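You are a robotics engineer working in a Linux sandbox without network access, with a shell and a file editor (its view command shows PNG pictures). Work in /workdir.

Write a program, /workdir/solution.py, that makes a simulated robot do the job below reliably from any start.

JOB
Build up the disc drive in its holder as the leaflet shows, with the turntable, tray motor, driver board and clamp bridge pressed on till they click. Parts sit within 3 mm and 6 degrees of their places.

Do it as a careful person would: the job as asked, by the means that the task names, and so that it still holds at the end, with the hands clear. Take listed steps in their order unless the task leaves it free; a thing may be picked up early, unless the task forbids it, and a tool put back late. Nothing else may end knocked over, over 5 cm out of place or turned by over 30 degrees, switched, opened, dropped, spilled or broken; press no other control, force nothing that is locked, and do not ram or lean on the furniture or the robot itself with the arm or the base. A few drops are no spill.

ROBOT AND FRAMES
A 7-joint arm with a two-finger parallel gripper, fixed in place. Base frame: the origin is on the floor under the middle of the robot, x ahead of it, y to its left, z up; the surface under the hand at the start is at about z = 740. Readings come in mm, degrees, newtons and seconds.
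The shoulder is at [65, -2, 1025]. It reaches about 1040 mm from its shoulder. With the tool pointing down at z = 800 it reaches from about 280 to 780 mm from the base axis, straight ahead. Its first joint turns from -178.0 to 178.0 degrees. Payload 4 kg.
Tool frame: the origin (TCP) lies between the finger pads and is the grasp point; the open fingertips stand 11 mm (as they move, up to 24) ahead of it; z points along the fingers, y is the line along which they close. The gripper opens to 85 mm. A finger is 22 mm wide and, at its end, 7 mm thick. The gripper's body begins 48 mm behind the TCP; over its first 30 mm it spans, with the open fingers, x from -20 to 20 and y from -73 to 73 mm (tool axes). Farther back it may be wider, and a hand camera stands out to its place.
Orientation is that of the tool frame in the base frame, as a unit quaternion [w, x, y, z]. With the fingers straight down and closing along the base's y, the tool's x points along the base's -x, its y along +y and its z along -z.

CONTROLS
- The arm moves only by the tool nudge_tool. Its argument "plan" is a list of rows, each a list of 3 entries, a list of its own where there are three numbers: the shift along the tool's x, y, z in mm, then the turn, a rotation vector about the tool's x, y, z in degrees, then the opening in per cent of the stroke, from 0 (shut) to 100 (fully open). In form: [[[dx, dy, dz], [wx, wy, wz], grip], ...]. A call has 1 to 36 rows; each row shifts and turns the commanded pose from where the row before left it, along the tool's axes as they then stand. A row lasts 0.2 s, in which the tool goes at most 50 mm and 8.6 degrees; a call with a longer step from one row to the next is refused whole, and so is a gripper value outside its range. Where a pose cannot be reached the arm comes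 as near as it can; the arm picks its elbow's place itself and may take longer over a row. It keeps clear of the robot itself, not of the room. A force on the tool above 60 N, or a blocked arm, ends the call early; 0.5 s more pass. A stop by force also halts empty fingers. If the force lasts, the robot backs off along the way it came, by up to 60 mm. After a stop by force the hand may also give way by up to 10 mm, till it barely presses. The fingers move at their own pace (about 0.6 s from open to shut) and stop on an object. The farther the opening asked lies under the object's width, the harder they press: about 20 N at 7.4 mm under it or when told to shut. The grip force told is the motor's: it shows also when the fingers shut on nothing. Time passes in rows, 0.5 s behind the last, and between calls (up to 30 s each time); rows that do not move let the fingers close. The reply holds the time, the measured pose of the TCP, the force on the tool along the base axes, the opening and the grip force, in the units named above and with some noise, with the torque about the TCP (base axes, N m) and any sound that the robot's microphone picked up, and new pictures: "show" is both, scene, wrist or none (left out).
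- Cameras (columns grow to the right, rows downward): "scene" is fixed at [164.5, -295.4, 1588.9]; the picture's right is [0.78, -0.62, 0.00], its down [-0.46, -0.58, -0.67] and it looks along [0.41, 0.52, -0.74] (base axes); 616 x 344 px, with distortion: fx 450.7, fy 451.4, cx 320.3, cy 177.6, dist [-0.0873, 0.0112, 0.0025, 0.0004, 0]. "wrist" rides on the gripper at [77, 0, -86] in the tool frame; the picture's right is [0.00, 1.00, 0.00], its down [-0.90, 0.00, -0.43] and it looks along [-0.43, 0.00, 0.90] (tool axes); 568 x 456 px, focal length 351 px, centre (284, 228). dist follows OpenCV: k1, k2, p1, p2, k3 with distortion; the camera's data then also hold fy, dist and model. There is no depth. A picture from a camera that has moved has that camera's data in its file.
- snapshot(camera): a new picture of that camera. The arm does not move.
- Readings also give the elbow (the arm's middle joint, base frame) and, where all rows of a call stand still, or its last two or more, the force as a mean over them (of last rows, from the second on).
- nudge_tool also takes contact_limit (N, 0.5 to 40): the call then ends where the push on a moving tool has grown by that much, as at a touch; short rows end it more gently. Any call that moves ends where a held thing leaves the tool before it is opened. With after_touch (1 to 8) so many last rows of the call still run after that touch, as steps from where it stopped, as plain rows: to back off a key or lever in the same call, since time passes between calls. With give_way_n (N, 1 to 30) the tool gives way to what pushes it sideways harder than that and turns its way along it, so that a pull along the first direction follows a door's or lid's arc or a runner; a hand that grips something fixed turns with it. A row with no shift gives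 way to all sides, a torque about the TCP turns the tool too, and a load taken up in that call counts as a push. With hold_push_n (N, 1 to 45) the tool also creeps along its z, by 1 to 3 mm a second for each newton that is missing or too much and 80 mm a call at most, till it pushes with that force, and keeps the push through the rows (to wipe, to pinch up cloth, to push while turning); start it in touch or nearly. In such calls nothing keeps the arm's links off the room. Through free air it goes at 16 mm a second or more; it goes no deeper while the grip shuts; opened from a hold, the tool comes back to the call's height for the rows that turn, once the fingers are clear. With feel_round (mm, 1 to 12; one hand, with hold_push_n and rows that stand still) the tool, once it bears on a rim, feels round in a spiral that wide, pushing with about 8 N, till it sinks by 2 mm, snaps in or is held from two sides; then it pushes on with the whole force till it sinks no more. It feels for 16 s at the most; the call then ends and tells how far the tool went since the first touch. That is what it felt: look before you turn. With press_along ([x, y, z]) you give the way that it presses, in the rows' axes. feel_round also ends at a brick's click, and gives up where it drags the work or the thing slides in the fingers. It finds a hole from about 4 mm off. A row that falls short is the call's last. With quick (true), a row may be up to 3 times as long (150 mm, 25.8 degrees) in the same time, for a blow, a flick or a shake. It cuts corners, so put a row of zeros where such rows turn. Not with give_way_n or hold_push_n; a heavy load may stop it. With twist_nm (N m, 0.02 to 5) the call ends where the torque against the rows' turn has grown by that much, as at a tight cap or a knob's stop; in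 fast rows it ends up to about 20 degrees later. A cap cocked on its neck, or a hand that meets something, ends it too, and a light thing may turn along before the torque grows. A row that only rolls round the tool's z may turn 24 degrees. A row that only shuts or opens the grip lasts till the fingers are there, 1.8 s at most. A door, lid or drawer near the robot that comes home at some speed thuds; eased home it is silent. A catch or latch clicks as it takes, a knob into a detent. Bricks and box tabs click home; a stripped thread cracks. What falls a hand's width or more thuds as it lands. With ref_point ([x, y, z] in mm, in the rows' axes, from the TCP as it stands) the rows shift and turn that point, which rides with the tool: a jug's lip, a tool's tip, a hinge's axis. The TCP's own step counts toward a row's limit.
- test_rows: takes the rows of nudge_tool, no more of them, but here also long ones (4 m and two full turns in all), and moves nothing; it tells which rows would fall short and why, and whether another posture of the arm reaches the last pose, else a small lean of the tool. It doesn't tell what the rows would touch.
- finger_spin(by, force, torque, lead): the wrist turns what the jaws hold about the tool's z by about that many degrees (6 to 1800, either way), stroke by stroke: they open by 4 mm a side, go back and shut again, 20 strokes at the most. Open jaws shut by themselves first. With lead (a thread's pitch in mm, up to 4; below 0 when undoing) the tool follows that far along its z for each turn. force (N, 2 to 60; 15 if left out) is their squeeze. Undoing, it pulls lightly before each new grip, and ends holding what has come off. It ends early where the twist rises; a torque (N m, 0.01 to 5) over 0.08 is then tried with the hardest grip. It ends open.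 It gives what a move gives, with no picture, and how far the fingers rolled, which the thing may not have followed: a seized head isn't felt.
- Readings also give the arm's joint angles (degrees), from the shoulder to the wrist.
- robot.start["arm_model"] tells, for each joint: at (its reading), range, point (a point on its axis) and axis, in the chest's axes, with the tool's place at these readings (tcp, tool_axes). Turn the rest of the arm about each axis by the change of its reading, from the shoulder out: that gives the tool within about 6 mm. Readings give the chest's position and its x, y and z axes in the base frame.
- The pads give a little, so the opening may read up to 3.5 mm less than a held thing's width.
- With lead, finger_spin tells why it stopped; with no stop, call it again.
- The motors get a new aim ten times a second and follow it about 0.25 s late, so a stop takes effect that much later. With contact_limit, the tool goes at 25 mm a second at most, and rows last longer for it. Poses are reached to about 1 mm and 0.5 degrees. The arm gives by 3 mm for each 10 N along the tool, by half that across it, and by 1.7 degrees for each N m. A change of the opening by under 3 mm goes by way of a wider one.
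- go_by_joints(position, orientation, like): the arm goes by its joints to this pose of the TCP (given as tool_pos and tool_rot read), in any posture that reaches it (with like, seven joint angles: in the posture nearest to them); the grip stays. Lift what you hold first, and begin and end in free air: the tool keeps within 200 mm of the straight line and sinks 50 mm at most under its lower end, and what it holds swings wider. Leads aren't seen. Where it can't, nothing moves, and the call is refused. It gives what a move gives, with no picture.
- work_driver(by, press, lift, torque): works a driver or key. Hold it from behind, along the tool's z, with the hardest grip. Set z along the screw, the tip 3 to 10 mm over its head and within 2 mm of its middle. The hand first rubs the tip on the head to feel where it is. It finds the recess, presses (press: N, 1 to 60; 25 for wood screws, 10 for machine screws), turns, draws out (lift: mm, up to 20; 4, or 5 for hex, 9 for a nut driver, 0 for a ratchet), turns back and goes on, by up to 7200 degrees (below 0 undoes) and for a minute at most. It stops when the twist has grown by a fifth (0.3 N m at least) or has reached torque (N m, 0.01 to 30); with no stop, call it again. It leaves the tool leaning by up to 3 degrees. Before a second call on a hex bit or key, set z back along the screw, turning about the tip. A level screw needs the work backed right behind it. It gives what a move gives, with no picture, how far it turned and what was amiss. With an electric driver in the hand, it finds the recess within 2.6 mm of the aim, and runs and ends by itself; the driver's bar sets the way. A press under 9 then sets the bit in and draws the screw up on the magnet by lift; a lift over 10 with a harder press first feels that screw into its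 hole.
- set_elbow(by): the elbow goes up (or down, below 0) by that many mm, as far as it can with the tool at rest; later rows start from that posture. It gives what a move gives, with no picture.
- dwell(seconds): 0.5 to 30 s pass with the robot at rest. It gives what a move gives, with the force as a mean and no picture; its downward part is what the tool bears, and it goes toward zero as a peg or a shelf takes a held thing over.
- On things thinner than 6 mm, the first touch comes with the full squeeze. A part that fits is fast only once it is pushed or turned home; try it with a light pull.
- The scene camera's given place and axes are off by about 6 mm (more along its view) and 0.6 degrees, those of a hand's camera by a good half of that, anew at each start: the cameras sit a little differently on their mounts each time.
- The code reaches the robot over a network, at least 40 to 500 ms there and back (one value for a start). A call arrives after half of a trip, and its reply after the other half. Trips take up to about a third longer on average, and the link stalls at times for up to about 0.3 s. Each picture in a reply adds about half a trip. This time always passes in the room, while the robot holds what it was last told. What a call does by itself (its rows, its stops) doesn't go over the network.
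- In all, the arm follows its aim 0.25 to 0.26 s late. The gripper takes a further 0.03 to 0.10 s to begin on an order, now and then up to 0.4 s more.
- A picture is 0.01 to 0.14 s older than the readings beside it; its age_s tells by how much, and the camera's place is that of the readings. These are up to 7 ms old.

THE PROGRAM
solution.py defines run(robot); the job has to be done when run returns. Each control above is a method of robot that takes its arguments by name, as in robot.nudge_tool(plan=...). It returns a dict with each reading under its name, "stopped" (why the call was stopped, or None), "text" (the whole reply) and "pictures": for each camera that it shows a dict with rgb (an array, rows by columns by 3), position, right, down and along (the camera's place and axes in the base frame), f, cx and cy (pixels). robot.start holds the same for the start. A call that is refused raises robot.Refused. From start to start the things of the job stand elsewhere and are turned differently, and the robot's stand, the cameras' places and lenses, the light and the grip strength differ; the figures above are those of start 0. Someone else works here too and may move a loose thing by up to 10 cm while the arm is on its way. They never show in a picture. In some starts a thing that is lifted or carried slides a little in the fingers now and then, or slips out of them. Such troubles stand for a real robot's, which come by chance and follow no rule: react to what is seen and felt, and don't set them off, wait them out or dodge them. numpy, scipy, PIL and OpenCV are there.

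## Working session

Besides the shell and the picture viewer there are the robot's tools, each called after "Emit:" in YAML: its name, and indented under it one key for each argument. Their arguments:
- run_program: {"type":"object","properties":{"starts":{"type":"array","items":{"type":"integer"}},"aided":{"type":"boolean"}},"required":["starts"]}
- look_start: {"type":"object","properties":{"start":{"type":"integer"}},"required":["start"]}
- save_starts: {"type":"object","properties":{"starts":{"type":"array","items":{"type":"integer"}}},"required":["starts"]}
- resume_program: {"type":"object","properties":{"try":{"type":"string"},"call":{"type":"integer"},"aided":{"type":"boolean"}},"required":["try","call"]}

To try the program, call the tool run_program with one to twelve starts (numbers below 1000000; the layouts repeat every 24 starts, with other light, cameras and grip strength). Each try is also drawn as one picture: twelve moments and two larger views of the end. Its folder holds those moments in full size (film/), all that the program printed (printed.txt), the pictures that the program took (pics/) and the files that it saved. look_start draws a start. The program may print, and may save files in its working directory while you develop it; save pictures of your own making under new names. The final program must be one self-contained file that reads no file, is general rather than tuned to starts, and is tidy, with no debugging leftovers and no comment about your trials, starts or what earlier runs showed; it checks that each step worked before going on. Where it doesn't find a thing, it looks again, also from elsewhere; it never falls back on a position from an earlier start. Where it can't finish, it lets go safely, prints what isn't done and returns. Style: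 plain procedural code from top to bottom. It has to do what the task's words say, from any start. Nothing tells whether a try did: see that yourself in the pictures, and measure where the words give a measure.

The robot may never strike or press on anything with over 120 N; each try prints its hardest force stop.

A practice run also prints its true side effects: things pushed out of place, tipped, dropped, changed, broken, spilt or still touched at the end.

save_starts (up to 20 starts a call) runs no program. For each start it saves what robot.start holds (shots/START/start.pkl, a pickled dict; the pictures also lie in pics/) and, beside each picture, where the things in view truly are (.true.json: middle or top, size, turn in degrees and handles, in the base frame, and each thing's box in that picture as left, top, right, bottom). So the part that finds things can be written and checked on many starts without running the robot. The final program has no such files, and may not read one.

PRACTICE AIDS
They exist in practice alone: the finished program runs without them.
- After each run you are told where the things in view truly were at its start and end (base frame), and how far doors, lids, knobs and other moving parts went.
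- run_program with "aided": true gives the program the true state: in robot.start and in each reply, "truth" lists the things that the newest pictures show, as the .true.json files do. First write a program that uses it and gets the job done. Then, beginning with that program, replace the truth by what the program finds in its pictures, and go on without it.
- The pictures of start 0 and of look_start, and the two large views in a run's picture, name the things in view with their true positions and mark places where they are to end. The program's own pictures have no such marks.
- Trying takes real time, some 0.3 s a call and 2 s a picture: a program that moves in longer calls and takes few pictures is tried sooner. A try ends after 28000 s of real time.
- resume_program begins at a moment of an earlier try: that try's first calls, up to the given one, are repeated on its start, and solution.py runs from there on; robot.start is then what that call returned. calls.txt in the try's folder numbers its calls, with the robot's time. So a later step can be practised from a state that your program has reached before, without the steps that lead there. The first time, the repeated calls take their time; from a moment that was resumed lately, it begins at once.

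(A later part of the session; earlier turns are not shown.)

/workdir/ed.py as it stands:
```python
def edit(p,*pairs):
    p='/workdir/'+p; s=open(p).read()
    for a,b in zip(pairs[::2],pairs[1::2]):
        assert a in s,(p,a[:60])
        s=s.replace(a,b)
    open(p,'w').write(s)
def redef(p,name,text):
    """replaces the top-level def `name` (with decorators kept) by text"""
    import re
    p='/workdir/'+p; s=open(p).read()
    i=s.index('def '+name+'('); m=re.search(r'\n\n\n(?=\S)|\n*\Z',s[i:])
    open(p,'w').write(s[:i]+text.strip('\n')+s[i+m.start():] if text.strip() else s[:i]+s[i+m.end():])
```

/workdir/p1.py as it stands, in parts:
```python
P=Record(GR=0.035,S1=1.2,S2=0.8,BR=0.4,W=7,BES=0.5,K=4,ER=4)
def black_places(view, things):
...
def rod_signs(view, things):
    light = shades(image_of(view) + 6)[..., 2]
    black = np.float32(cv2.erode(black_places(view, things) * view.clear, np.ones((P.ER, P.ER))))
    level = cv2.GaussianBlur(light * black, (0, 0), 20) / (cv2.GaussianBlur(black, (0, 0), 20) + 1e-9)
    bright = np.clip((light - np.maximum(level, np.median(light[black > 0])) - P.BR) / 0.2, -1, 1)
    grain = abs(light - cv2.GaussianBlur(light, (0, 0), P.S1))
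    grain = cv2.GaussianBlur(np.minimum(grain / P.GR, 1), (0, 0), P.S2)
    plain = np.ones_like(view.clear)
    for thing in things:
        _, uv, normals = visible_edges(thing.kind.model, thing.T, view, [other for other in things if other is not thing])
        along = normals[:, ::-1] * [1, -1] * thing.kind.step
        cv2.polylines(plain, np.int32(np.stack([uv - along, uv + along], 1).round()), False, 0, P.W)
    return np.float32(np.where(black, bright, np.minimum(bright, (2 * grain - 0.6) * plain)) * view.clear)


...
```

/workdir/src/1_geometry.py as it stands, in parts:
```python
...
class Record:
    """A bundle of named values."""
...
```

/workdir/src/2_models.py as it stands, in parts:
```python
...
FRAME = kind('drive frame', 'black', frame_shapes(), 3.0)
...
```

```bash
cd /workdir && export OMP_NUM_THREADS=1 OPENBLAS_NUM_THREADS=1 && python - <<'E'
from ed import *
edit('p1.py',"P=Record(GR=0.035,S1=1.2,S2=0.8,BR=0.4,W=7,BES=0.5,K=4,ER=4)","P=Record(GR=0.035,S1=1.2,S2=0.8,BR=0.4,W=7,BES=0.5,K=4,ER=4,MODE=0,BS=0.2)",
"    return np.float32(np.where(black, bright, np.minimum(bright, (2 * grain - 0.6) * plain)) * view.clear)",
"""    if P.MODE==1: return np.float32(np.minimum(bright, np.where(black, 1, (2 * grain - 0.6)) * plain) * view.clear)
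    if P.MODE==2: return np.float32(np.minimum(bright, (2 * grain - 0.6) * plain) * view.clear)
    if P.MODE==3: return np.float32(np.minimum(bright, (2 * grain - 0.6) * np.maximum(plain, black)) * view.clear)
    return np.float32(np.where(black, bright, np.minimum(bright, (2 * grain - 0.6) * plain)) * view.clear)""",
"- P.BR) / 0.2","- P.BR) / P.BS")
E
(python t63.py 'ev(True);ev(BR=0.2);ev(MODE=1);ev(MODE=1,BR=0.2)' > v/o1.txt &  python t63.py 'ev(MODE=2,BR=0.2);ev(MODE=2,BR=0.1);ev(MODE=3,BR=0.2);ev(MODE=3,BR=0.1)' > v/o2.txt; wait); cat v/o1.txt v/o2.txt
```

```text
9 167 8  | false 0.30 | false 0.19
9 192 8  | 0.67 [44.2 16.7 19.4] [0.1 0.1 0.4 0.1] | false 0.26
11 176 8  | 0.60 [38.1 18.1 22.5] [-1.   0.3  0.5  1.3] | false 0.17
11 200 8  | 0.56 [37.9 18.6 21.1] [-1.2  0.8 -0.9  1.7] | 0.56 [ 43.  -16.9  19.5] [-0.1 -0.7  0.5  0.3]
11 223 8  | 0.70 [47.9 17.9 21.8] [-0.2  0.1 -0.2 -0.8] | 0.59 [ 43.1 -16.9  19.3] [ 0.  -0.7  0.3  0.6]
11 247 8  | 0.67 [48.3 18.6 22.2] [ 0.2 -0.2  0.2 -2.2] | 0.62 [ 44.9 -16.6  19.5] [ 0.8 -0.4  0.5  0.7]
11 269 8  | 0.66 [36.  18.6 20.5] [-1.1 -0.2  0.5 -0.8] | 0.60 [ 43.9 -16.   19.3] [-0.2 -0.8  0.3  0.5]
11 288 8  | 0.67 [ 47.1 -16.4  21.4] [ 0.  -0.2 -0.6  1.1] | 0.63 [36.1 18.6 20.2] [-1.  -0.2  0.2 -0.7]
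11 311 8  | 0.69 [ 46.7 -16.4  21.7] [-0.4 -0.2 -0.3  0.7] | 0.35 [-9.1 19.8 17.5] [-0.2  0.   2.5  3. ]
11 333 8  | 0.48 [-23.5 -13.7  15.5] [ 0.4 -0.6  0.5  1. ] | 0.31 [-9.1 20.  17.2] [-0.2  0.2  2.2  1.9]
19 180 8  | false 0.28 | false 0.19
19 205 8  | 0.64 [ 43.7 -17.1  19.8] [-0.2 -0.2  0.8  0.1] | false 0.30
19 238 8  | 0.63 [ 43.8 -17.1  19.5] [-0.1 -0.2  0.5  1.1] | 0.59 [37.7 15.3 19.9] [-0.1  0.3 -0.1  2.8]
19 258 8  | 0.71 [ 44.8 -19.8  22.1] [-0.1  0.1  0.1 -0.6] | 0.64 [37.3 16.6 20. ] [-0.5 -0.5 -0.   0.4]
19 280 8  | 0.71 [ 45.1 -19.6  22. ] [ 0.3  0.3 -0.  -0. ] | 0.66 [43.6 16.1 19.7] [-0.3  0.   0.7 -1.1]
19 303 8  | 0.72 [ 46.7 -24.4  21.2] [-1.1 -0.5  1.2  0.1] | 0.66 [43.6 16.5 19.8] [-0.2 -0.5  0.8 -1.2]
19 327 8  | 0.71 [ 47.3 -23.6  21.2] [-0.5  0.3  1.2 -1.6] | 0.49 [ 8.4 10.6 16.2] [ 0.5 -0.5  1.2 -0.2]
19 351 8  | 0.50 [ 8.2 10.7 15.7] [ 0.4 -0.3  0.7 -0.9] | 0.18 [-52.   -9.6   3.2] [-0.8 -1.7  1.2 -1.1]
4 178 8  | 0.59 [44.1 16.7 18.5] [ 1.2  0.  -0.5  1.1] | false 0.09
4 234 8  | 0.74 [ 41.8 -32.   14.4] [-1.1 -0.6 -0.6 -1.2] | 0.61 [43.9 16.7 19.3] [1.  0.  0.3 0.1]
4 256 8  | 0.74 [ 40.8 -32.   14.4] [-1.  -0.6 -0.6 -0.7] | 0.62 [43. 17. 20.] [ 0.1  0.3  1.  -0.7]
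4 279 8  | 0.61 [43.3 17.7 19.5] [ 0.4  0.   0.5 -0.6] | 0.58 [ 39.4 -17.1  20.9] [-0.4  0.3 -1.1  1.2]
4 300 8  | 0.72 [51.1 18.6 20.1] [ 0.2 -0.1  0.1 -1.1] | 0.56 [ 39.2 -16.1  21.5] [ 0.3  0.2 -0.5 -0.6]
4 319 8  | 0.72 [51.9 18.5 20.1] [ 1.  -0.2  0.1 -0.2] | 0.65 [ 45.4 -15.5  20.9] [ 0.6 -0.1 -0.1 -0.5]
4 343 8  | 0.65 [ 45.6 -15.2  21.6] [ 0.8  0.1  0.6 -2.1] | 0.54 [30.8 17.6 19.9] [-1.1  0.9 -0.1  1.3]
4 366 8  | 0.66 [-14.1 -19.8  18.9] [ 0.1 -0.4  0.9 -0.8] | 0.53 [31.3 17.  20. ] [-0.5  1.3 -0.   1.5]
7 160 8  | 0.64 [47.3 15.1 21.4] [ 0.4  0.3 -0.6 -0.5] | false 0.14
7 212 8  | 0.63 [47.3 15.1 21.4] [ 0.4  0.3  0.4 -0.9] | 0.61 [ 45.2 -18.3  19.2] [ 0.2 -0.2  0.2 -0.5]
7 235 8  | 0.64 [44.5 15.8 19.7] [ 0.5 -0.1  0.7 -1.2] | 0.61 [ 45.1 -18.2  19.4] [ 0.1 -0.1  0.4 -1.2]
7 260 8  | 0.63 [44.1 15.8 20. ] [ 0.2 -0.1  1.  -0.9] | 0.53 [ 41.7 -16.1  24.2] [ 0.7  0.   0.2 -1.2]
7 283 8  | 0.69 [40.3 26.5 16. ] [-0.7 -0.4  1.  -0.1] | 0.61 [ 42.  -18.7  21.8] [0.  0.4 0.8 1.4]
7 307 8  | 0.69 [40.1 26.7 15.3] [-0.9 -0.2  0.3  0.3] | 0.62 [ 43.9 -18.3  19.5] [-0.1 -0.2  0.5  1.1]
7 331 8  | 0.73 [32.2 18.  15.8] [ 0.2  0.1  0.8 -1.2] | 0.61 [ 44.  -17.5  19.8] [ 0.  -0.4  0.8  0. ]
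7 353 8  | 0.57 [24.8  4.4 16.2] [ 0.8 -0.5  1.2 -0.1] | 0.19 [-56.3 -61.2  10.3] [-26.3 -41.1  -4.7 -25.7]
{} 59 med [0.37 0.25 0.51 0.91] 90% [1.06 0.73 1.2  1.74] bad 4 true [0.18 0.19 0.31] false [0.3 0.3] t 33
{'BR': 0.2} 59 med [0.42 0.22 0.57 0.71] 90% [1.03 0.7  1.13 1.93] bad 2 true [0.26 0.4  0.41] false [0.42 0.42] t 30
{'MODE': 1} 59 med [0.55 0.29 0.58 0.91] 90% [1.64 0.71 1.11 2.46] bad 4 true [0.09 0.17 0.28] false [0.13 0.13] t 36
{'MODE': 1, 'BR': 0.2} 59 med [0.68 0.29 0.7  0.76] 90% [1.57 0.67 1.34 2.85] bad 5 true [0.25 0.38 0.38] false [0.25 0.26] t 36
{'MODE': 2, 'BR': 0.2} 59 med [0.6  0.25 0.6  0.91] 90% [1.49 0.71 1.34 2.59] bad 4 true [0.24 0.37 0.39] false [0.15 0.16] t 33
{'MODE': 2, 'BR': 0.1} 59 med [0.6  0.22 0.67 0.95] 90% [1.62 0.64 1.44 2.71] bad 5 true [0.32 0.42 0.44] false [0.17 0.18] t 30
{'MODE': 3, 'BR': 0.2} 59 med [0.36 0.25 0.59 0.77] 90% [0.93 0.68 1.05 1.83] bad 2 true [0.26 0.39 0.41] false [0.38 0.38] t 36
{'MODE': 3, 'BR': 0.1} 59 med [0.42 0.23 0.56 0.64] 90% [1.04 0.64 1.19 2.13] bad 2 true [0.34 0.45 0.46] false [0.39 0.39] t 36
```

```bash
cd /workdir && export OMP_NUM_THREADS=1 OPENBLAS_NUM_THREADS=1 && python - <<'E'
from ed import *
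edit('p1.py',"MODE=0,BS=0.2)","MODE=4,BS=0.2,LOC=1)","BR=0.4","BR=0.1",
"""    for thing in things:
        _, uv""","""    for thing in things[::-1]:
        if P.MODE==4 and thing.kind is FRAME: plain[black>0]=1
        _, uv""",
"    if P.MODE==2:","    if P.MODE in(2,4):",
"np.maximum(level, np.median","np.maximum(level*P.LOC, np.median")
E
(python t63.py 'ev();ev(LOC=0);ev(BR=0.0);ev(V=(-90,0,90));ev(V=(-90,0,1,90));ev(V=(-135,-45,45,135))' > v/o1.txt &  python t63.py 'ev(V=(-135,-45,1,45,135));ev(V=(-90,1,90));ev(V=(-90,-45,45,90));ev(V=(-90,-45,1,45,90));ev(V=(-135,1,135));ev(V=(-135,0,135))' > v/o2.txt; wait); cat v/o1.txt v/o2.txt
```

```text
{} 59 med [0.45 0.22 0.55 0.67] 90% [1.06 0.65 1.21 1.92] bad 2 true [0.34 0.44 0.45] false [0.18 0.19] t 38
{'LOC': 0} 59 med [0.55 0.24 0.55 0.8 ] 90% [1.17 0.7  1.27 1.82] bad 5 true [0.46 0.47 0.51] false [0.18 0.23] t 37
{'BR': 0.0} 59 med [0.49 0.29 0.53 0.71] 90% [1.06 0.66 1.16 1.97] bad 3 true [0.41 0.47 0.48] false [0.18 0.21] t 39
{'V': (-90, 0, 90)} 59 med [0.48 0.25 0.57 1.1 ] 90% [1.58 0.8  1.67 2.32] bad 5 true [0.34 0.49 0.52] false [0.27 0.28] t 16
{'V': (-90, 0, 1, 90)} 59 med [0.49 0.29 0.52 0.98] 90% [1.66 0.69 1.29 2.18] bad 3 true [0.38 0.43 0.46] false [0.19 0.19] t 19
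{'V': (-135, -45, 45, 135)} 59 med [0.42 0.22 0.68 0.99] 90% [1.08 0.79 1.2  2.36] bad 4 true [0.32 0.34 0.47] false [0.27 0.29] t 19
{'V': (-135, -45, 1, 45, 135)} 59 med [0.44 0.21 0.66 0.95] 90% [1.28 0.66 1.38 2.81] bad 5 true [0.36 0.44 0.49] false [0.2 0.2] t 25
{'V': (-90, 1, 90)} 59 med [0.38 0.3  0.62 0.97] 90% [1.52 0.73 1.72 2.47] bad 7 true [0.45 0.47 0.51] false [0.27 0.3 ] t 16
{'V': (-90, -45, 45, 90)} 59 med [0.54 0.34 0.53 0.67] 90% [1.54 0.73 1.3  2.11] bad 4 true [0.39 0.45 0.46] false [0.2  0.26] t 19
{'V': (-90, -45, 1, 45, 90)} 59 med [0.5  0.29 0.54 0.76] 90% [1.35 0.61 1.23 2.09] bad 4 true [0.41 0.47 0.48] false [0.16 0.16] t 25
{'V': (-135, 1, 135)} 59 med [0.63 0.36 1.13 1.29] 90% [ 3.81  0.89  4.36 19.18] bad 19 true [0.39 0.44 0.45] false [0.31 0.45] t 17
{'V': (-135, 0, 135)} 59 med [0.49 0.31 1.1  1.08] 90% [1.29 0.81 2.79 8.3 ] bad 10 true [0.25 0.39 0.42] false [0.29 0.31] t 15
```

```bash
cd /workdir && grep -n "shows_change\|change_map\|frame_views\|fit_rod\|gleam" src/* dbg.py && cat src/6_grip.py src/5_motion.py
```

```text
src/3_fit.py:74:    view = Record(given=pose(picture['position'], u @ vt), rgb=np.uint8(picture['rgb']), maps={}, shows_change=False,
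src/4_find.py:69:def change_map(view, before, size):
src/4_find.py:192:    if thing is ROD and not views[0].shows_change:
src/4_find.py:250:def gleam(T, views):
src/4_find.py:263:def fit_rod(T, views, freedom):
src/4_find.py:264:    """Moves a rod to where it gleams most; freedom: rows of a shift and a turn (base axes) that it may make."""
src/4_find.py:265:    best = gleam(T, views)
src/4_find.py:269:            if gleam(other, views) > best:
src/4_find.py:270:                T, best = other, gleam(other, views)
src/4_find.py:288:            shine = max(gleam(T, [view]), 0)
src/4_find.py:289:            scores.append(shine if view.shows_change else rod_likeness(T, view) * np.sqrt(shine))
src/4_find.py:347:        T = fit_rod(T, views, freedom[:3] if level else freedom)
src/7_look.py:172:    for view, before in zip(views, state.frame_views):
src/7_look.py:173:        maps = dict.fromkeys(COLOURS, change_map(view, before, 10 if thing is ROD else 50))
src/7_look.py:174:        changes.append(Record(**{**vars(view), 'maps': maps, 'shows_change': True}))
src/7_look.py:190:    if state.mishaps and state.frame_views and best_score() < SURE:
src/8_job.py:300:    state.frame_views = view_frame() if step.kind in ON_DECK else []
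src/8_job.py:301:    if state.frame_views:
src/8_job.py:302:        measure_deck(state.frame_views)
dbg.py:44:            v = Record(**p[1], maps={}, shows_change=False); v.rgb = p[1].get('rgb', p[1].get('image')); v.clear = np.unpackbits(v.clear).reshape(v.rgb.shape[:2]); return v
# ---------------------------------------------------------------- choosing a grip

COLLISION_COST, MARGIN_COSTS = 50.0, {0: 12.0, 1: 2.0, 2: 0.6, 3: 0.25, 6: 0.1}
PITCHES = (0, *(a * p for p in (8, 16, 25, 35, 45, 55, 65, 75, 85, 95, 105, 125, 145, 164, 179) for a in (1, -1)))
ROLLS = (0, 5, -5, 9, -9, 13, -13, 17, -17)
RELEASE_SPARE, SPARE_COSTS = 2.5, {6: 0, 3: 0.8, 1.6: 5}
CRAMPED, DRAG_LENGTH = 40.0, 25.0


def widened(heights):
    """Layers of obstacles, as heights over the table: what is known to stand fast, then the given
    heights grown sideways by each of the margins."""
    layers = np.empty((*heights.shape, 1 + len(MARGIN_COSTS)), np.float16)
    layers[..., 0] = state.ground.heights - 1.5 - state.table_z
    for k, margin in enumerate(MARGIN_COSTS, 1):
        kernel = cv2.getStructuringElement(cv2.MORPH_ELLIPSE, (2 * margin + 1,) * 2)
        layers[..., k] = cv2.dilate(heights, kernel) - state.table_z
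    return layers


def crowding(obstacles, points):
    """The cost of having points near or inside the obstacles."""
    inside = np.clip((on_grid(state.ground, obstacles, points) - (points[:, 2:] - state.table_z)) / 2, 0, 1)
    return np.sqrt(inside.sum(0)) @ [COLLISION_COST, *MARGIN_COSTS.values()]


def unknown_heights(part, views):
    """The height map, with all that the views show round a part and that is neither table nor board."""
    ground, middle = state.ground, apply(part.T, part.kind.model.middle)
    first = np.maximum(np.round(middle[:2] - 140 - ground.low).astype(int), 0)
    window = np.s_[first[1]:first[1] + 280, first[0]:first[0] + 280]
    grid = Record(low=ground.xy[window][0, 0], cell=ground.cell, xy=ground.xy[window])
    floors = np.full(grid.xy.shape[:2], 'table')
    for fixture in state.boards:
        floors[from_above(fixture.kind.model, fixture.T, grid)[0] > 0] = fixture.kind.colour
    taken = np.zeros(floors.shape, bool)
    for floor, z in (('table', 3), ('grey', 11), ('black', 11)):
        strange, seen = np.ones(floors.shape), np.zeros(floors.shape)
        for view in views:
            clear = onto_grid(view, np.float32(without(view.clear, view, part, 3)), grid, state.table_z + z) > 0.99
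            match = onto_grid(view, colour_map(view, floor), grid, state.table_z + z)
            strange, seen = np.where(clear, np.minimum(strange, 1 - match), strange), seen + clear
        level = ground.most[window] < state.table_z + z
        taken |= (floors == floor) & level & (strange > 0.7) & (seen > 0)
    taken = cv2.morphologyEx(np.uint8(taken), cv2.MORPH_OPEN, np.ones((2, 2)))
    wide = cv2.morphologyEx(taken, cv2.MORPH_CLOSE, np.ones((3, 3)))
    wide = cv2.morphologyEx(wide, cv2.MORPH_OPEN, np.ones((45, 45)))
    heights = ground.heights.copy()
    heights[window] = np.maximum(heights[window] + 20.0 * taken, (state.table_z + 60.0) * wide)
    return heights


def both_ways(thing, T):
    """Poses that look the same as T, but for a turn about the thing's z."""
    if thing.turns is ROUND:
        level = unit(np.cross(UP, T[:3, 2])) if angle_between(T[:3, 2], UP) > 1 else T[:3, 1]
        T = T @ pose(R=rot(z=heading(level @ T[:3, :3]) - 90))
    return [T, T @ pose(2 * thing.model.middle, rot(y=180))][:2 if thing.reversible else 1]


def toward_corner(pitch):
    """How far off their middle pitched pads grip: they use their lower corners."""
    return np.clip(-0.2 * wrap(2 * pitch), -6, 6)


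def tool_on(hold, depth, pitch, roll, aside, angle):
    """The tool's pose in the frame of the thing that it grips."""
    R = tool_turn(angle, hold.pitch + pitch, hold.roll + roll)
    depth -= (PAD_WIDTH / 2 - abs(toward_corner(pitch))) * abs(np.sin(np.radians(2 * pitch))) / 2
    return pose(hold.at - R @ [toward_corner(pitch) + aside, 0, fingertip(hold.width) - depth], R)


def manners(thing, seat):
    """All ways to set the pads on a thing, the best first: cost, number of the hold, depth, pitch, roll, aside.

    A thing that is held by its two ends cannot be seated.
    """
    rolls = ROLLS[:1 if thing.turns is ROUND else None if seat is None else 5 if thing is DRIVER_BOARD else 3]
    found = []
    for number, hold in enumerate(thing.holds):
        if hold.roll and seat is not None:
            continue
        for (rank, depth), pitch, roll, aside in product(enumerate(hold.depths), PITCHES, rolls, hold.asides):
            too_shallow = rank > 1 and abs(pitch) > 30 and not hold.pitch
            if not too_shallow and not (hold.roll and pitch) and abs(toward_corner(pitch) + aside) <= max(hold.asides):
                cost = (0.01 if seat is None else 0.09) * abs(pitch) + 0.6 * abs(roll) + 0.4 * abs(aside)
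                found.append((cost + 2.5 * number + 0.5 * rank, number, depth, pitch, roll, aside))
    return sorted(found)


@lru_cache(None)
def meets_own_part(name, number, *manner):
    """Whether the pads would strike other places of the thing that they are to grip."""
    thing = next(s.kind for s in STEPS if s.kind.name == name)
    hold = thing.holds[number]
    G = tool_on(hold, *manner)
    points = apply(G, pad_points(hold.width + 12, hold.width + 5) + [0, 0, 0.3])
    points = np.vstack([points, apply(G, [(x, y, fingertip(hold.width)) for x in (-11, 0, 11)
                                          for y in (-hold.width / 2 - 3, hold.width / 2 + 3)])])
    return (cast(thing.model, points, -G[:3, 2]) < np.inf).any()


def stance_cost(T, obstacles, width, spare, limit):
    """The cost of having the tool here with `spare` between each pad and the thing; inf from the limit on."""
    lean = np.degrees(np.arccos(np.clip(-T[2, 2], -1, 1)))
    cost = 0.01 * lean + 6 * abs(T[2, 1]) + 0.002 * abs(wrap(heading(T[:3, 0]) - heading(T[:3, 3])))
    if lean < 60 and cost < limit and norm(wrist_of(T)) < REACH:
        cost += crowding(obstacles, apply(T, hand_points(width + 2 * spare, width)))
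        if cost < limit and all(map(reachable, (T, shifted(T, UP * 35), at_travel_height(T)))):
            return cost
    return np.inf


def ends_at_seat(thing, hold, tools, seat, obstacles, limit):
    """For each way to have the tool on a thing: the cost of seating it, and its pose there."""
    ends = sorted(((stance_cost(T @ G, obstacles, hold.width, RELEASE_SPARE, limit), angle, T)
                   for T in both_ways(thing, seat) for angle, G in tools.items()), key=lambda end: end[0])
    best = {}
    for angle, G in tools.items():
        cost, other, T = next(end for end in ends if (end[1] - angle) % 360 in thing.turns)
        best[angle] = cost, T @ tools[other] @ inv(G)
    return best


def tilt_of(thing, T):
    """How far a thing is tilted from the way it should rest."""
    tilt = angle_between(T[:3, 2], UP)
    return abs(90 - tilt) if thing is ROD else min(tilt, 180 - tilt) if thing.reversible else tilt


def tilt_cost(thing, tilt):
    """The cost of letting go of a tilted thing: small as long as it will fall onto its base."""
    points = thing.model.points
    base = points[points[:, 2] < 0.1, :2].max(0).min()
    steady = 20 if thing is ROD else heading((thing.model.middle[2], base))
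    return np.interp(tilt, (0, steady - 15, steady - 2, steady + 2, 180), (0, 2, 5, 13, 26))


def end_aside(thing, width, G, obstacles):
    """The cost of setting a gripped thing down on the free spot, as level as can be, and its pose there."""
    best, hand = (np.inf, None), hand_points(width + 2 * RELEASE_SPARE, width)
    for pitch, turn in product(PITCHES[:13], (0, 80, -80)):
        tool = pose(R=tool_turn(heading(state.free_spot - SHOULDER) + turn, pitch))
        T = tool @ inv(G)
        cost = tilt_cost(thing, tilt_of(thing, T)) + 0.01 * abs(pitch) + 0.005 * abs(turn)
        if cost < best[0]:
            bottom = apply(T, thing.model.points)[:, 2].min()
            drop = max(bottom + 0.5 - apply(tool, hand)[:, 2].min(), 0)
            T = shifted(T, state.free_spot - [*apply(T, thing.model.middle)[:2], bottom - drop])
            cost += 0.5 * drop + crowding(obstacles, apply(T @ G, hand))
            if cost < best[0] and reachable(T @ G) and reachable(at_travel_height(T @ G)):
                best = cost, T
    return best


def plan_grip(thing, place, obstacles, seat=None, limit=np.inf):
    """The cheapest way to grip a thing and bring it to a seat, or else to the free spot; None from the limit on."""
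    best, fixed, starts = None, widened(state.ground.heights), both_ways(thing, place)
    for own, number, *manner in manners(thing, seat):
        if own >= limit:
            break
        hold = thing.holds[number]
        tools = {angle: tool_on(hold, *manner, angle) for angle in hold.angles
                 if not meets_own_part(thing.name, number, *manner, 0 if thing.turns is ROUND else angle)}
        if not any((T @ G)[2, 2] < -0.5 and norm(wrist_of(T @ G)) < REACH for T in starts for G in tools.values()):
            continue
        if seat is not None:
            ends = ends_at_seat(thing, hold, tools, seat, fixed, limit - own)
        elif thing.turns is ROUND:
            cost, T = end_aside(thing, hold.width, tools[0], fixed)
            ends = {angle: (cost, T if T is None else T @ pose(R=rot(z=-angle))) for angle in tools}
        else:
            ends = {angle: end_aside(thing, hold.width, G, fixed) for angle, G in tools.items()}
        for (angle, G), T, (spare, extra) in product(tools.items(), starts, SPARE_COSTS.items()):
            failures = sum(is_near(T @ G, failed, 8, 25) for failed in state.failed_grips)
            cost = own + extra + ends[angle][0] + 4 * failures
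            if cost < limit:
                cost += (1 + failures) * stance_cost(shifted(T @ G, UP * 0.8 * hold.flat), obstacles,
                                                     hold.width, spare, limit - cost)
            if cost < limit:
                limit = cost
                best = Record(cost=cost, kind=thing, width=hold.width, flat=hold.flat, spare=spare, roll=manner[2],
                              start=T @ G, in_hand=inv(G), at=apply(inv(G), hold.at), end=ends[angle][1],
                              to_seat=seat is not None)
    return best


def choose_grip(thing, part, seat):
    """A part goes straight to its seat if it can be gripped well for that; else it is first set down level."""
    obstacles = widened(unknown_heights(part, part.views))
    direct = plan_grip(thing, part.T, obstacles, seat)
    if direct and thing is DRIVER_BOARD:
        return direct
    awkward = thing.step < 2 and thing is not ROD and tilt_of(thing, part.T) > 9
    direct_cost = direct.cost + 8 * awkward if direct else np.inf
    if direct_cost < 7:
        return direct
    level = levelled(thing, pose(state.free_spot, rot(z=heading(state.free_spot - SHOULDER)) @ thing.lying))
    later = plan_grip(thing, level, widened(state.ground.heights), seat)
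    return plan_grip(thing, part.T, obstacles, limit=direct_cost - 3 - (later.cost if later else 0)) or direct


def plan_drag(part):
    """The cheapest way to set the shut fingertips on top of a part and draw it into the open."""
    obstacles, points = widened(unknown_heights(part, part.views)), apply(part.T, part.kind.model.points)
    top = points[points[:, 2] > points[:, 2].max() - 0.7].mean(0)

    def hand_cost(T):
        tried = sum(is_near(T, failed, 8, 25) for failed in state.failed_grips)
        return stance_cost(T, obstacles, 0, 0, np.inf) + 0.1 * norm(apply(T, UP * fingertip(0)) - top) + 8 * tried

    tools = [pose(top - R @ [x, y, fingertip(0)], R) for x, y in product((0, 8, -8), (0, 4, -4))
             for R in (tool_turn(psi, pitch) for psi in range(0, 360, 20) for pitch in (0, 8, 16))]
    tools = sorted(tools, key=hand_cost)[:20]
    plans = []
    for angle in range(0, 360, 20):
        way = DRAG_LENGTH * rot(z=angle)[:, 0]
        rubbing = np.mean([crowding(obstacles, points[::4] + UP + t * way) for t in (0.3, 0.6, 1, 1.4)])
        for T in tools:
            passing = max(stance_cost(shifted(T, t * way), obstacles, 0, 0, np.inf) for t in (0.3, 0.6, 1))
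            plans.append(Record(cost=hand_cost(T) + passing + rubbing, start=T, way=way))
    return min(plans, key=lambda plan: plan.cost)


# ---------------------------------------------------------------- moving the arm

SHOULDER = np.array([65.0, 0.0, 1025.0])
UPPER_ARM, FOREARM, HAND, REACH = 421.0, 314.0, 310.0, 723.0
ROW_SHIFT, ROW_TURN, ROWS_PER_CALL = 48.0, 8.3, 36
TRAVEL_HEIGHT, CARRY_CLEARANCE = 115.0, 62.0


class Mishap(Exception):
    """Something did not go as planned; the step can be tried again."""


class Trouble(Exception):
    """A step cannot be done."""


def tool_turn(psi, pitch=0.0, roll=0.0):
    """The tool pointing down with its camera side at heading psi; pitch lifts the camera side."""
    return rot(z=psi) @ rot(y=-pitch) @ rot(x=roll) @ DOWNWARD


def split_turn(T):
    """A tool pose's heading, and its lean from straight down as a rotation vector."""
    lean = turn_onto(-UP, T[:3, 2])
    return heading(rot(*-lean) @ T[:3, 0]), lean


def wrist_of(T):
    return T[:3, 3] - HAND * T[:3, 2] - SHOULDER


def last_joint(T):
    """About the angle of the last joint at a tool pose."""
    return wrap(split_turn(T)[0] - heading(wrist_of(T)))


def reachable(T):
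    """Whether the arm reaches a tool pose with its elbow up and room to spare in its joints."""
    wrist = wrist_of(T)
    far = norm(wrist)
    if not 275 < far < REACH + 1 or np.hypot(*wrist[:2]) < 130 or abs(last_joint(T)) > 150:
        return False
    ahead = (far ** 2 + UPPER_ARM ** 2 - FOREARM ** 2) / (2 * far)
    elbow = unit(wrist) * ahead + unit(UP - wrist * wrist[2] / far ** 2) * np.sqrt(UPPER_ARM ** 2 - ahead ** 2)
    return angle_between(wrist - elbow, T[:3, 2]) < 108


def note(reading):
    w, x, y, z = reading['tool_rot']
    state.reading = reading
    state.sounds += re.findall('snap|pop', ' '.join(re.findall('^heard.*', reading['text'], re.M)))
    state.tool = pose(reading['tool_pos'], Rotation.from_quat([x, y, z, w]).as_matrix())


def poses_between(start, goal, shift):
    """Row by row from one pose to another, the way round that keeps the last joint within its range."""
    (psi, lean), (_, goal_lean) = split_turn(start), split_turn(goal)
    turn = last_joint(goal) - last_joint(start) + wrap(heading(wrist_of(goal)) - heading(wrist_of(start)))
    way = goal[:3, 3] - start[:3, 3]
    n = int(np.ceil(max(1, norm(way) / shift, 1.1 * np.hypot(turn, norm(goal_lean - lean)) / ROW_TURN)))
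    return [pose(start[:3, 3] + t * way, rot(*lean + t * (goal_lean - lean)) @ tool_turn(psi + t * turn))
            for t in np.arange(1, n + 1) / n]


def move(*goals, gap=None, shift=ROW_SHIFT, rest=0, picture=False, **options):
    """Takes the tool through poses in straight lines. Gives False if a touch or the arm's reach ends it early."""
    state.gap = state.gap if gap is None else float(np.clip(gap, 0, STROKE))
    poses = [state.tool]
    for goal in goals:
        if goal is goals[-1] or not is_near(poses[-1], goal, 0.1, 0.1):
            poses += poses_between(poses[-1], goal, shift)
    poses += [poses[-1]] * rest
    steps = [inv(a) @ b for a, b in zip(poses, poses[1:])]
    rows = [[s[:3, 3].tolist(), rotvec(s[:3, :3]).tolist(), 100 * state.gap / STROKE] for s in steps]
    for first in range(0, len(rows), ROWS_PER_CALL):
        if picture and first + ROWS_PER_CALL >= len(rows):
            options['show'] = 'wrist'
        note(state.robot.nudge_tool(plan=rows[first:first + ROWS_PER_CALL], **options))
        if state.reading['stopped'] or 'out of reach' in state.reading['text']:
            return False
    return True


def at_travel_height(T, height=TRAVEL_HEIGHT):
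    """The pose over T at which the hand clears all things, drawn in as far as the arm's reach needs."""
    T = shifted(T, UP * max(state.table_z + height - T[2, 3], 0))
    wrist = wrist_of(T)
    return shifted(T, -unit(wrist * [1, 1, 0]) * max(norm(wrist[:2]) - np.sqrt(REACH ** 2 - wrist[2] ** 2), 0))


def drawn_in(T, radius):
    """A pose brought to within a radius of the robot's axis."""
    return shifted(T, T[:3, 3] * [1, 1, 0] * min(radius / norm(T[:2, 3]) - 1, 0))


def move_by_joints(goal):
    """Goes to a pose high over the table in the upright posture, whatever the posture before."""
    x, y, z, w = Rotation.from_matrix(goal[:3, :3]).as_quat()
    with suppress(state.robot.Refused):
        note(state.robot.go_by_joints(position=goal[:3, 3].tolist(), orientation=[w, x, y, z],
                                      like=[heading(wrist_of(goal)), 10, 0, 100, 0, 50, last_joint(goal)]))


def straighten_arm(stuck=False):
    """Turning the tool swings the elbow aside and may flip the wrist; this sets the arm upright again."""
    if abs(state.reading['joint angles'][2]) > 20:
        note(state.robot.set_elbow(by=200))
    swivel, _, twist, bend = state.reading['joint angles'][2:6]
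    if stuck or abs(swivel) > 50 or abs(twist) > 60 and bend < -15:
        say('NOTE by joints', state.reading['joint angles'])
        high = at_travel_height(state.tool, 220)
        move(high, drawn_in(high, 540))
        psi = heading(high[:3, 3] - SHOULDER)
        move_by_joints(pose(SHOULDER + rot(z=psi) @ [430, 0, -50], tool_turn(psi)))


def grazes(T):
    """How many points of the open hand come close to the leaflet or a wall."""
    points = apply(T, hand_points(STROKE, STROKE))
    return np.sum(points[:, 2] < on_grid(state.ground, state.ground.tall, points))


def route_to(goal, height):
    """The way across at the travelling height; it keeps nearer to the robot where something tall is in the way."""
    start, end = at_travel_height(state.tool, height), at_travel_height(goal, height)
    routes = [[start, drawn_in(start, radius), drawn_in(end, radius), end] for radius in (2000, 720, 640, 560)]
    return min(routes, key=lambda route: sum(grazes(T) for a, b in zip(route, route[1:])
                                             for T in poses_between(a, b, ROW_SHIFT)[:-1]))


def travel(goal, height=TRAVEL_HEIGHT, **options):
    """Up to the travelling height, across, and down to a pose."""
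    for attempt in range(3):
        if move(*route_to(goal, height), goal, **options):
            return
        if state.reading['stopped']:
            break
        straighten_arm(stuck=attempt == 1)
    raise Mishap('a move ended early (%s)' % (state.reading['stopped'] or 'out of reach'))


def settle(goal):
    """Corrects the pose until the reading is close to it."""
    for share in (0.9, 0.6, 0.5):
        if not is_near(state.tool, goal, 0.45, 0.5):
            error = inv(state.tool) @ goal
            move(state.tool @ pose(share * error[:3, 3], rot(*share * rotvec(error[:3, :3]))), rest=1)


def press(force, seconds, **options):
    """Presses straight down with a force."""
    move(rest=round(5 * seconds), hold_push_n=force, press_along=(-state.tool[2, :3]).tolist(), **options)


def take_view(holding=False):
    """The hand camera's picture from the last move. Its given place is set against the tool's reading."""
    picture = state.reading['pictures']['wrist']
    state.offsets.append(picture['position'] - apply(state.tool, CAMERA_IN_TOOL[:3, 3]))
    state.offset = np.mean(state.offsets, 0)
    return make_view(picture, state.reading['finger_gap'], holding)


def view_from(T):
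    travel(T, gap=STROKE, rest=1, picture=True)
    return take_view()


def camera_at(target, height, psi, pitch, aside=(0, 0)):
    """The tool pose that has the camera `height` over a point and looking at it, but moved aside."""
    camera = pose(R=tool_turn(psi, pitch) @ CAMERA_IN_TOOL[:3, :3])
    sight = camera[:3, :3] @ [0, -0.2, 1]
    camera[:3, 3] = target + sight * height / sight[2] + rot(z=psi)[:, :2] @ aside
    return camera @ inv(CAMERA_IN_TOOL)


def camera_over(target, height, aside=(0, 0)):
    """Likewise, from as straight above as the arm and the room allow; None if they do not."""
    poses = [camera_at(target, height, heading(target - SHOULDER), pitch, aside)
             for pitch in (25, 15, 33, 5, 41, -5, -15, 49)]
    return next((T for T in poses if reachable(T) and not grazes(T)), None)
```

```bash
cd /workdir && cat src/3_fit.py && sed -n 1,40p src/1_geometry.py && sed -n 100,155p src/4_find.py
```

```text
# ---------------------------------------------------------------- fitting models to pictures

state = Record()


def camera_pose(view):
    return shifted(view.given, -state.offset) @ state.mount


def pixels(view, points):
    """Where points given in the camera's frame appear."""
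    return view.centre + view.focal * points[..., :2] / np.maximum(points[..., 2:], 1)


def project(view, points):
    return pixels(view, apply(inv(camera_pose(view)), points))


def rays(view, uv):
    """Directions in the base frame of the rays through pixels."""
    flat = (np.asarray(uv, float) - view.centre) / view.focal
    return np.concatenate([flat, np.ones_like(flat[..., :1])], -1) @ camera_pose(view)[:3, :3].T


def on_level(view, uv, z):
    """The points at height z that pixels show."""
    eye, d = camera_pose(view)[:3, 3], rays(view, uv)
    return eye + d * (z - eye[2]) / np.minimum(d[..., 2:], -0.05)


def sample(image, uv, border=cv2.BORDER_REPLICATE):
    uv = uv.astype(np.float32)
    return cv2.remap(image, uv[..., 0], uv[..., 1], cv2.INTER_LINEAR, borderMode=border)


def is_clear(view, uv):
    """Which pixels lie inside the picture and are not covered by the hand."""
    height, width = view.clear.shape
    ij = np.clip(np.round(uv), 0, [width - 1, height - 1]).astype(int)
    return view.clear[ij[..., 1], ij[..., 0]] > 0


def without(mask, view, part, margin):
    """A copy of a mask with a part's outline, and `margin` pixels round it, taken out."""
    uv = project(view, apply(part.T, part.kind.model.points)).clip(-9999, 9999)
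    hull = cv2.convexHull(np.round(uv).astype(np.int32))
    return cv2.polylines(cv2.fillConvexPoly(mask.copy(), hull, 0), [hull], True, 0, 2 * margin)


def blank_out(view, thing):
    """Takes a thing out of all that is read from a view."""
    view.clear = without(view.clear, view, thing, 4)
    edge_field.cache_clear()
    colour_map.cache_clear()


@lru_cache(6)
def image_of(view):
    return cv2.GaussianBlur(np.float32(view.rgb), (0, 0), 0.6)


@lru_cache(5)
def edge_field(view):
    """For each pixel a complex number: how clear its edge is (0 to 1), at twice the angle of its normal."""
    image = image_of(view)
    slope = (cv2.Sobel(image, -1, 1, 0) + 1j * cv2.Sobel(image, -1, 0, 1)) / 8
    field = (slope ** 2).sum(2) / (image.mean(2) + 10)
    return np.complex64(field / (abs(field) + 0.5) * view.clear)


def make_view(picture, gap, holding=False):
    """A picture of the hand camera, with a mask of what the fingers leave in sight."""
    u, _, vt = np.linalg.svd(np.array([picture['right'], picture['down'], picture['along']]).T)
    view = Record(given=pose(picture['position'], u @ vt), rgb=np.uint8(picture['rgb']), maps={}, shows_change=False,
                  focal=picture['f'], centre=np.array([picture['cx'], picture['cy']]) - 0.5)
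    view.clear = np.pad(np.ones(np.subtract(view.rgb.shape[:2], 6), np.uint8), 3)
    to_camera = inv(CAMERA_IN_TOOL @ state.mount)
    for s in finger_shapes(gap + 1.0 * holding):
        corners = s.low + np.array(list(np.ndindex(2, 2, 2))) * (s.high - s.low)
        if holding and s.high[2] > fingertip(gap) - 1:
            corners[:, 0] = s.high[0]
        hull = cv2.convexHull(np.round(pixels(view, apply(to_camera, corners))).astype(np.int32))
        cv2.fillConvexPoly(view.clear, hull, 0)
        cv2.polylines(view.clear, [hull], True, 0, 1 if holding else state.hand_margin)
    return view


def visible_edges(model, T, view, covers=()):
    """The edge points that a view shows: in the camera's frame, as pixels, and their normals in the picture."""
    camera = camera_pose(view)
    M = inv(camera) @ T
    eye = inv(M)[:3, 3]
    points, tangents = outline(model, eye)
    seen = apply(M, points)
    uv = pixels(view, seen)
    along = pixels(view, seen + 0.1 * tangents @ M[:3, :3].T) - uv
    i = np.flatnonzero(is_clear(view, uv) & (seen[:, 2] > 20) & (norm(along, axis=1) * seen[:, 2] > 0.03 * view.focal))
    i = i[~blocked(model, points[i], eye)]
    for thing in covers:
        if may_hide(thing, apply(T, points[::7]), camera[:3, 3]):
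            back = inv(thing.T)
            i = i[~blocked(thing.kind.model, apply(back @ T, points[i]), apply(back, camera[:3, 3]), 0.4)]
    along = unit(along[i])
    return seen[i], uv[i], np.c_[-along[:, 1], along[:, 0]]


def find_edges(view, uv, normals, reach):
    """Looks along each normal for a strong, near edge: its distance in pixels and its weight (0 to 1)."""
    s = np.arange(-np.ceil(reach) - 1, np.ceil(reach) + 1.01, 0.5)
    line = uv[:, None] + s[:, None] * normals[:, None]
    across = np.c_[normals[:, 1], -normals[:, 0]][:, None]
    profile = sum(sample(image_of(view), line + k * across) for k in (-1, 0, 1)) / 3
    slope = norm(profile[:, 2:] - profile[:, :-2], axis=2)
    contrast = slope / np.sqrt(profile[:, 1:-1].mean(2) + 10)
    weight = contrast ** 2 / (contrast ** 2 + 0.36)
    peak = (slope[:, 1:-1] >= slope[:, :-2]) & (slope[:, 1:-1] > slope[:, 2:])
    merit = peak * (weight * np.sqrt(np.minimum(contrast, 4)))[:, 1:-1] * np.exp(-(s[2:-2] / reach) ** 2)
    row, j = np.arange(len(uv)), merit.argmax(1)
    a, b, c = slope[row, j], slope[row, j + 1], slope[row, j + 2]
    found = peak[row, j]
    distance = s[j + 2] + 0.25 * (a - c) / np.minimum(a - 2 * b + c, -1e-6)
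    return np.where(found, distance, reach), found * weight[row, j + 1]


def shifted_sums(image, uv, weights, reach):
    """Weighted sums of an image's pixels, for every common shift of up to `reach` pixels."""
    windows = np.lib.stride_tricks.sliding_window_view(image, (2 * reach + 1,) * 2)
    u, v = np.round(uv).astype(int).T - reach
    inside = (u >= 0) & (v >= 0) & (u < windows.shape[1]) & (v < windows.shape[0])
    return np.tensordot(weights[inside].astype(image.dtype), windows[v[inside], u[inside]], 1).real


def shift_scores(view, uv, normals, reach, most=150):
    """How well edge points meet the picture's edges, on average, for every common shift."""
    some = slice(None, None, 1 + len(uv) // most)
    wanted = (normals[some, 0] - 1j * normals[some, 1]) ** 2
    return shifted_sums(edge_field(view), uv[some], wanted / (len(wanted) + 5), reach)


def common_shift(view, uv, normals, reach):
    """The shift and zoom that bring edge points best onto the picture's edges, as distances along the normals."""
    spread, zooms = uv - uv.mean(0), np.linspace(-0.05, 0.05, 11)
    scores = np.array([shift_scores(view, uv + z * spread, normals, reach, 400) for z in zooms])
    k, v, u = np.unravel_index(scores.argmax(), scores.shape)
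    return (normals * (zooms[k] * spread + [u - reach, v - reach])).sum(1)


def fit(model, T, views, reaches, slack=(20, 20, 20, 40, 40, 40), axes=None, covers=(), calibrate=False):
    """Moves a model until its edges lie on those in the views; gives the new pose.

    reaches: how many pixels to search in each round. slack: how far the pose may be off, as shifts along
    and turns about the axes of the pose `axes`. With calibrate, the camera's mount is fitted as well.
    """
    axes = pose(apply(T, model.middle)) if axes is None else axes
    stiffness = np.r_[1 / np.square(slack), [0.05] * 3 + [100] * 3 if calibrate else [1e12] * 6]
    moved = np.zeros(12)
    degree = np.pi / 180
    for reach in reaches:
        A, b = np.diag(stiffness), -stiffness * moved
        for view in views:
            seen, uv, normals = visible_edges(model, T, view, covers)
            if len(seen) < 6:
                continue
            if reach > 8:
                distance, weight = common_shift(view, uv, normals, reach), np.full(len(uv), 0.1)
            else:
                distance, weight = find_edges(view, uv, normals, reach)
                weight = weight / (1 + (distance / max(reach / 2.5, 0.6)) ** 2) ** 2
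            pull = view.focal / seen[:, 2:] * np.c_[normals, -(normals * seen[:, :2]).sum(1) / seen[:, 2]]
            M = inv(axes) @ camera_pose(view)
            turned = pull @ M[:3, :3].T
            J = np.c_[turned, degree * np.cross(apply(M, seen), turned), -pull, -degree * np.cross(seen, pull)]
            A += J.T @ (J * weight[:, None])
            b += J.T @ (weight * distance)
        change = np.linalg.solve(A, b)
        moved += change
        T = axes @ pose(change[:3], rot(*change[3:6])) @ inv(axes) @ T
        if calibrate:
            state.mount = state.mount @ pose(change[6:9], rot(*change[9:]))
    return T


def edge_support(model, T, view, covers=()):
    """The share of the model's edges that a view confirms, and how many edge points it shows."""
    _, uv, normals = visible_edges(model, T, view, covers)
    if len(uv) < 6:
        return 0.0, 0
    distance, weight = find_edges(view, uv, normals, 1.5)
    return float(np.mean(weight * np.exp(-0.5 * (distance / 0.8) ** 2))), len(uv)


def shapes_at(model, T, view, uv, covers=()):
    """The pixels that nothing else covers, and the model's shape that each of them shows (-1 for none)."""
    uv = uv[is_clear(view, uv)]
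    eye, directions = camera_pose(view)[:3, 3], rays(view, uv)
    depth = cast(model, apply(inv(T), eye), directions @ T[:3, :3])
    nearest, shown = depth.min(1), np.full(len(uv), True)
    for thing in covers:
        if may_hide(thing, apply(T, model.points[::7]), eye):
            other = cast(thing.kind.model, apply(inv(thing.T), eye), directions @ thing.T[:3, :3], 0.4).min(1)
            shown &= (nearest <= other) | (nearest == np.inf)
    return uv[shown], np.where(nearest < np.inf, depth.argmin(1), -1)[shown]


"""Builds up the disc drive in its holder, in the order of the leaflet.

Every part is described by a few boxes and cylinders. These models are fitted to the edges in the
hand camera's pictures: to find the parts, to see how one sits in the fingers, and to check it in
its seat. Lengths are in mm, angles in degrees, poses are 4 x 4 matrices in the base frame.
"""
import re
from contextlib import suppress
from functools import lru_cache
from itertools import product

import cv2
import numpy as np
from scipy.spatial.transform import Rotation

inv = np.linalg.inv
norm = np.linalg.norm


class Record:
    """A bundle of named values."""

    def __init__(self, **values):
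        vars(self).update(values)


# ---------------------------------------------------------------- geometry

def rot(x=0.0, y=0.0, z=0.0):
    """Rotation matrix of a rotation vector."""
    return cv2.Rodrigues(np.radians([x, y, z]))[0]


def rotvec(R):
    return Rotation.from_matrix(R).as_rotvec(degrees=True)


def pose(p=(0, 0, 0), R=np.eye(3)):
    T = np.eye(4)
    T[:3, :3], T[:3, 3] = R, p

def from_above(model, T, grid):
    """The height of a model over each cell of a grid (-inf where it is not), and the shape on top there."""
    heights, shapes = np.full(grid.xy.shape[:2], -np.inf, np.float32), np.full(grid.xy.shape[:2], -1, np.int8)
    corners = apply(T, model.corners)[:, :2]
    near = ((grid.xy >= corners.min(0)) & (grid.xy <= corners.max(0))).all(2)
    depth = cast(model, apply(inv(T), np.c_[grid.xy[near], np.full(near.sum(), 2000)]), -T[2, :3])
    heights[near], shapes[near] = 2000 - depth.min(1), depth.argmin(1)
    return heights, np.where(heights > -np.inf, shapes, -1)


def on_grid(grid, values, points):
    """The values of the cells under points."""
    i, j = (((points[..., k] - grid.low[k]) / grid.cell + 0.5).astype(int) for k in (0, 1))
    return values.reshape(-1, *values.shape[2:]).take(j * values.shape[1] + i, 0, mode='clip')


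def bare_ground():
    """A height map of the empty table. `tall` is to hold what the travelling hand must keep away from."""
    ground = make_grid(TABLE_LOW - 100, TABLE_HIGH + 150, 1.0)
    ground.heights = ground.least = ground.tall = np.full(ground.xy.shape[:2], state.table_z, np.float32)
    return ground


def add_to_ground(thing):
    """Enters a thing that stays where it is into the height map."""
    ground = state.ground
    ground.heights = np.maximum(ground.heights, from_above(thing.kind.model, thing.T, ground)[0])
    ground.least, ground.most = cv2.erode(ground.heights, np.ones((4, 4))), cv2.dilate(ground.heights, np.ones((4, 4)))


def resting(thing, T, shifts=np.zeros((1, 3))):
    """How plausible it is, from 0 to 1, that a loose thing lies so: not in the ground, nor far over it."""
    model = thing.model
    points = apply(T, np.vstack([model.points[::1 + len(model.points) // 60], model.flanks[::3, :3]]))
    points[len(points) - len(model.flanks[::3]):, 2] -= model.flanks[::3, 3] * np.hypot(*T[:2, 2])
    points = points + shifts[:, None]
    sunk = (on_grid(state.ground, state.ground.least, points) - points[..., 2]).max(1)
    afloat = (points[..., 2] - on_grid(state.ground, state.ground.most, points)).min(1)
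    sunk, afloat = np.maximum([sunk, afloat], 1) - 1
    return np.exp(-(sunk / 2.5) ** 2) * (0.6 + 0.4 * np.exp(-(afloat / 2) ** 2))


def templates(thing, cell):
    """Weights for the colours of a resting thing seen from above; and the heights of its mark and its middle."""
    model = thing.model
    T = pose(-thing.lying @ model.middle, thing.lying)
    corners = apply(T, model.corners)
    border = int(np.ceil(max(4, corners[:, :2].min() / -12) / cell))
    half = cell * (np.ceil(norm(corners[:, :2], axis=1).max() / cell) + border + 7 * (thing is ROD))
    grid = make_grid((-half, -half), (half + cell / 2,) * 2, cell)
    heights, shapes = from_above(model, T, grid)
    colours = np.array(model.colours + [None])[shapes]
    weights = {c: (colours == c) / np.sqrt((colours == c).sum()) for c in set(colours.flat) - {None}}
    weights[thing.colour] *= 2
    total = sum(w.sum() for w in weights.values())
```

```bash
cd /workdir && export OMP_NUM_THREADS=1 OPENBLAS_NUM_THREADS=1 && sed -n 40,183p src/1_geometry.py | grep -n -A32 "^def make_model" ; python t63.py '
for s,call,V,tr,placed,st in CASES[::2]:
    L=runlog(f"041_start{s}"); e=[e for e in L if e["call"]==call][0]; t=[t for t in e["truth"] if t["name"]=="motor deck"][0]
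    print(s,call,(placed[-1].T-seat_of(STEPS[4]))[:3,3], placed[-1].T[:2,3]-t["centre"][:2])
'; grep -h " deck \[" runs/041_start*/say.txt | head -3
```

```text
66:def make_model(shapes, step):
67-    """Points along the shapes' edges, `step` apart, and the shapes as arrays for ray casting."""
68-    points, tangents, flanks = [], [], []
69-    boxes = [s for s in shapes if s.form == 'box']
70-    cylinders = [s for s in shapes if s.form == 'cylinder']
71-    for s in boxes:
72-        size = s.high - s.low
73-        for axis in np.flatnonzero(size > 0.1):
74-            n = max(1, round(size[axis] / step))
75-            along = np.outer((np.arange(n) + 0.5) / n, np.eye(3)[axis])
76-            for corner in np.ndindex(2, 2, 2):
77-                if corner[axis] == 0 and (corner[2] or size[2] > 0.1):
78-                    points.append(s.low + (along + corner) * size)
79-                    tangents.append(np.tile(np.eye(3)[axis], (n, 1)))
80-    for s in cylinders:
81-        height = s.z1 - s.z0
82-        for z, r in [(s.z1, s.r1), (s.z0, s.r0)][:2 if height > 0.1 else 1]:
83-            a = np.linspace(0, 2 * np.pi, max(8, round(2 * np.pi * r / step)), endpoint=False)
84-            points.append(np.c_[s.x + r * np.cos(a), s.y + r * np.sin(a), z + 0 * a])
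85-            tangents.append(np.c_[-np.sin(a), np.cos(a), 0 * a])
86-        n = round(height / step)
87-        for t in (np.arange(n) + 0.5) / max(n, 1):
88-            flanks.append((s.x, s.y, s.z0 + t * height, s.r0 + t * (s.r1 - s.r0), (s.r1 - s.r0) / height))
89-    points = np.vstack(points)
90-    low, high = points.min(0), points.max(0)
91-    lows, highs = np.float32([(s.low, s.high) for s in boxes + cylinders]).transpose(1, 2, 0)[..., None]
92-    return Record(points=points, tangents=np.vstack(tangents), flanks=np.reshape(flanks, (-1, 5)),
93-                  lows=lows, highs=highs, round=slice(len(boxes), None),
94-                  colours=[s.colour for s in boxes + cylinders], middle=(low + high) / 2,
95-                  corners=low + np.array(list(np.ndindex(2, 2, 2))) * (high - low))
96-
97-
98-def cast(model, origins, directions, shrink=0.0):
9 167 [-0.05 -0.16 -0.07] [-0.16  0.22]
11 176 [-0.94  0.1  -0.09] [-0.02  0.28]
11 223 [-0.79  0.18 -0.23] [0.13 0.36]
11 269 [ 0.05  1.12 -0.16] [-0.03  0.3 ]
11 311 [-0.45  1.07 -0.19] [-0.53  0.25]
19 180 [-0.08  0.01  0.14] [ 0.06 -0.03]
19 238 [-0.05  0.01  0.03] [ 0.09 -0.04]
19 280 [-0.55 -1.    0.07] [ 0.59 -0.04]
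19 327 [-0.33  0.03  0.15] [-0.19 -0.02]
4 178 [-0.33 -0.13 -0.11] [-0.19  0.21]
4 256 [-0.93 -0.34  0.21] [0.21 0.  ]
4 300 [-1.03  1.2  -0.08] [0.11 0.54]
4 343 [-0.84  1.11  0.01] [0.3  0.45]
7 160 [ 0.47 -0.96  0.23] [0.49 0.17]
7 235 [ 0.44 -1.12  0.2 ] [0.45 0.  ]
7 283 [ 0.06 -1.11  0.23] [0.08 0.02]
7 331 [ 0.09 -0.35  0.19] [ 0.1  -0.23]
177:384/36 LYING [39.08 17.83 22.  ] deck [-0.95  0.08 -0.08]
201:448/45 LYING [ 43.08 -16.17  19.  ] [39.08 17.83 22.  ] deck [-0.92  0.14 -0.04]
224:499/47 LYING [ 43.08 -16.17  19.  ] [48.08 17.83 22.  ] deck [-0.79  0.16 -0.23]
```

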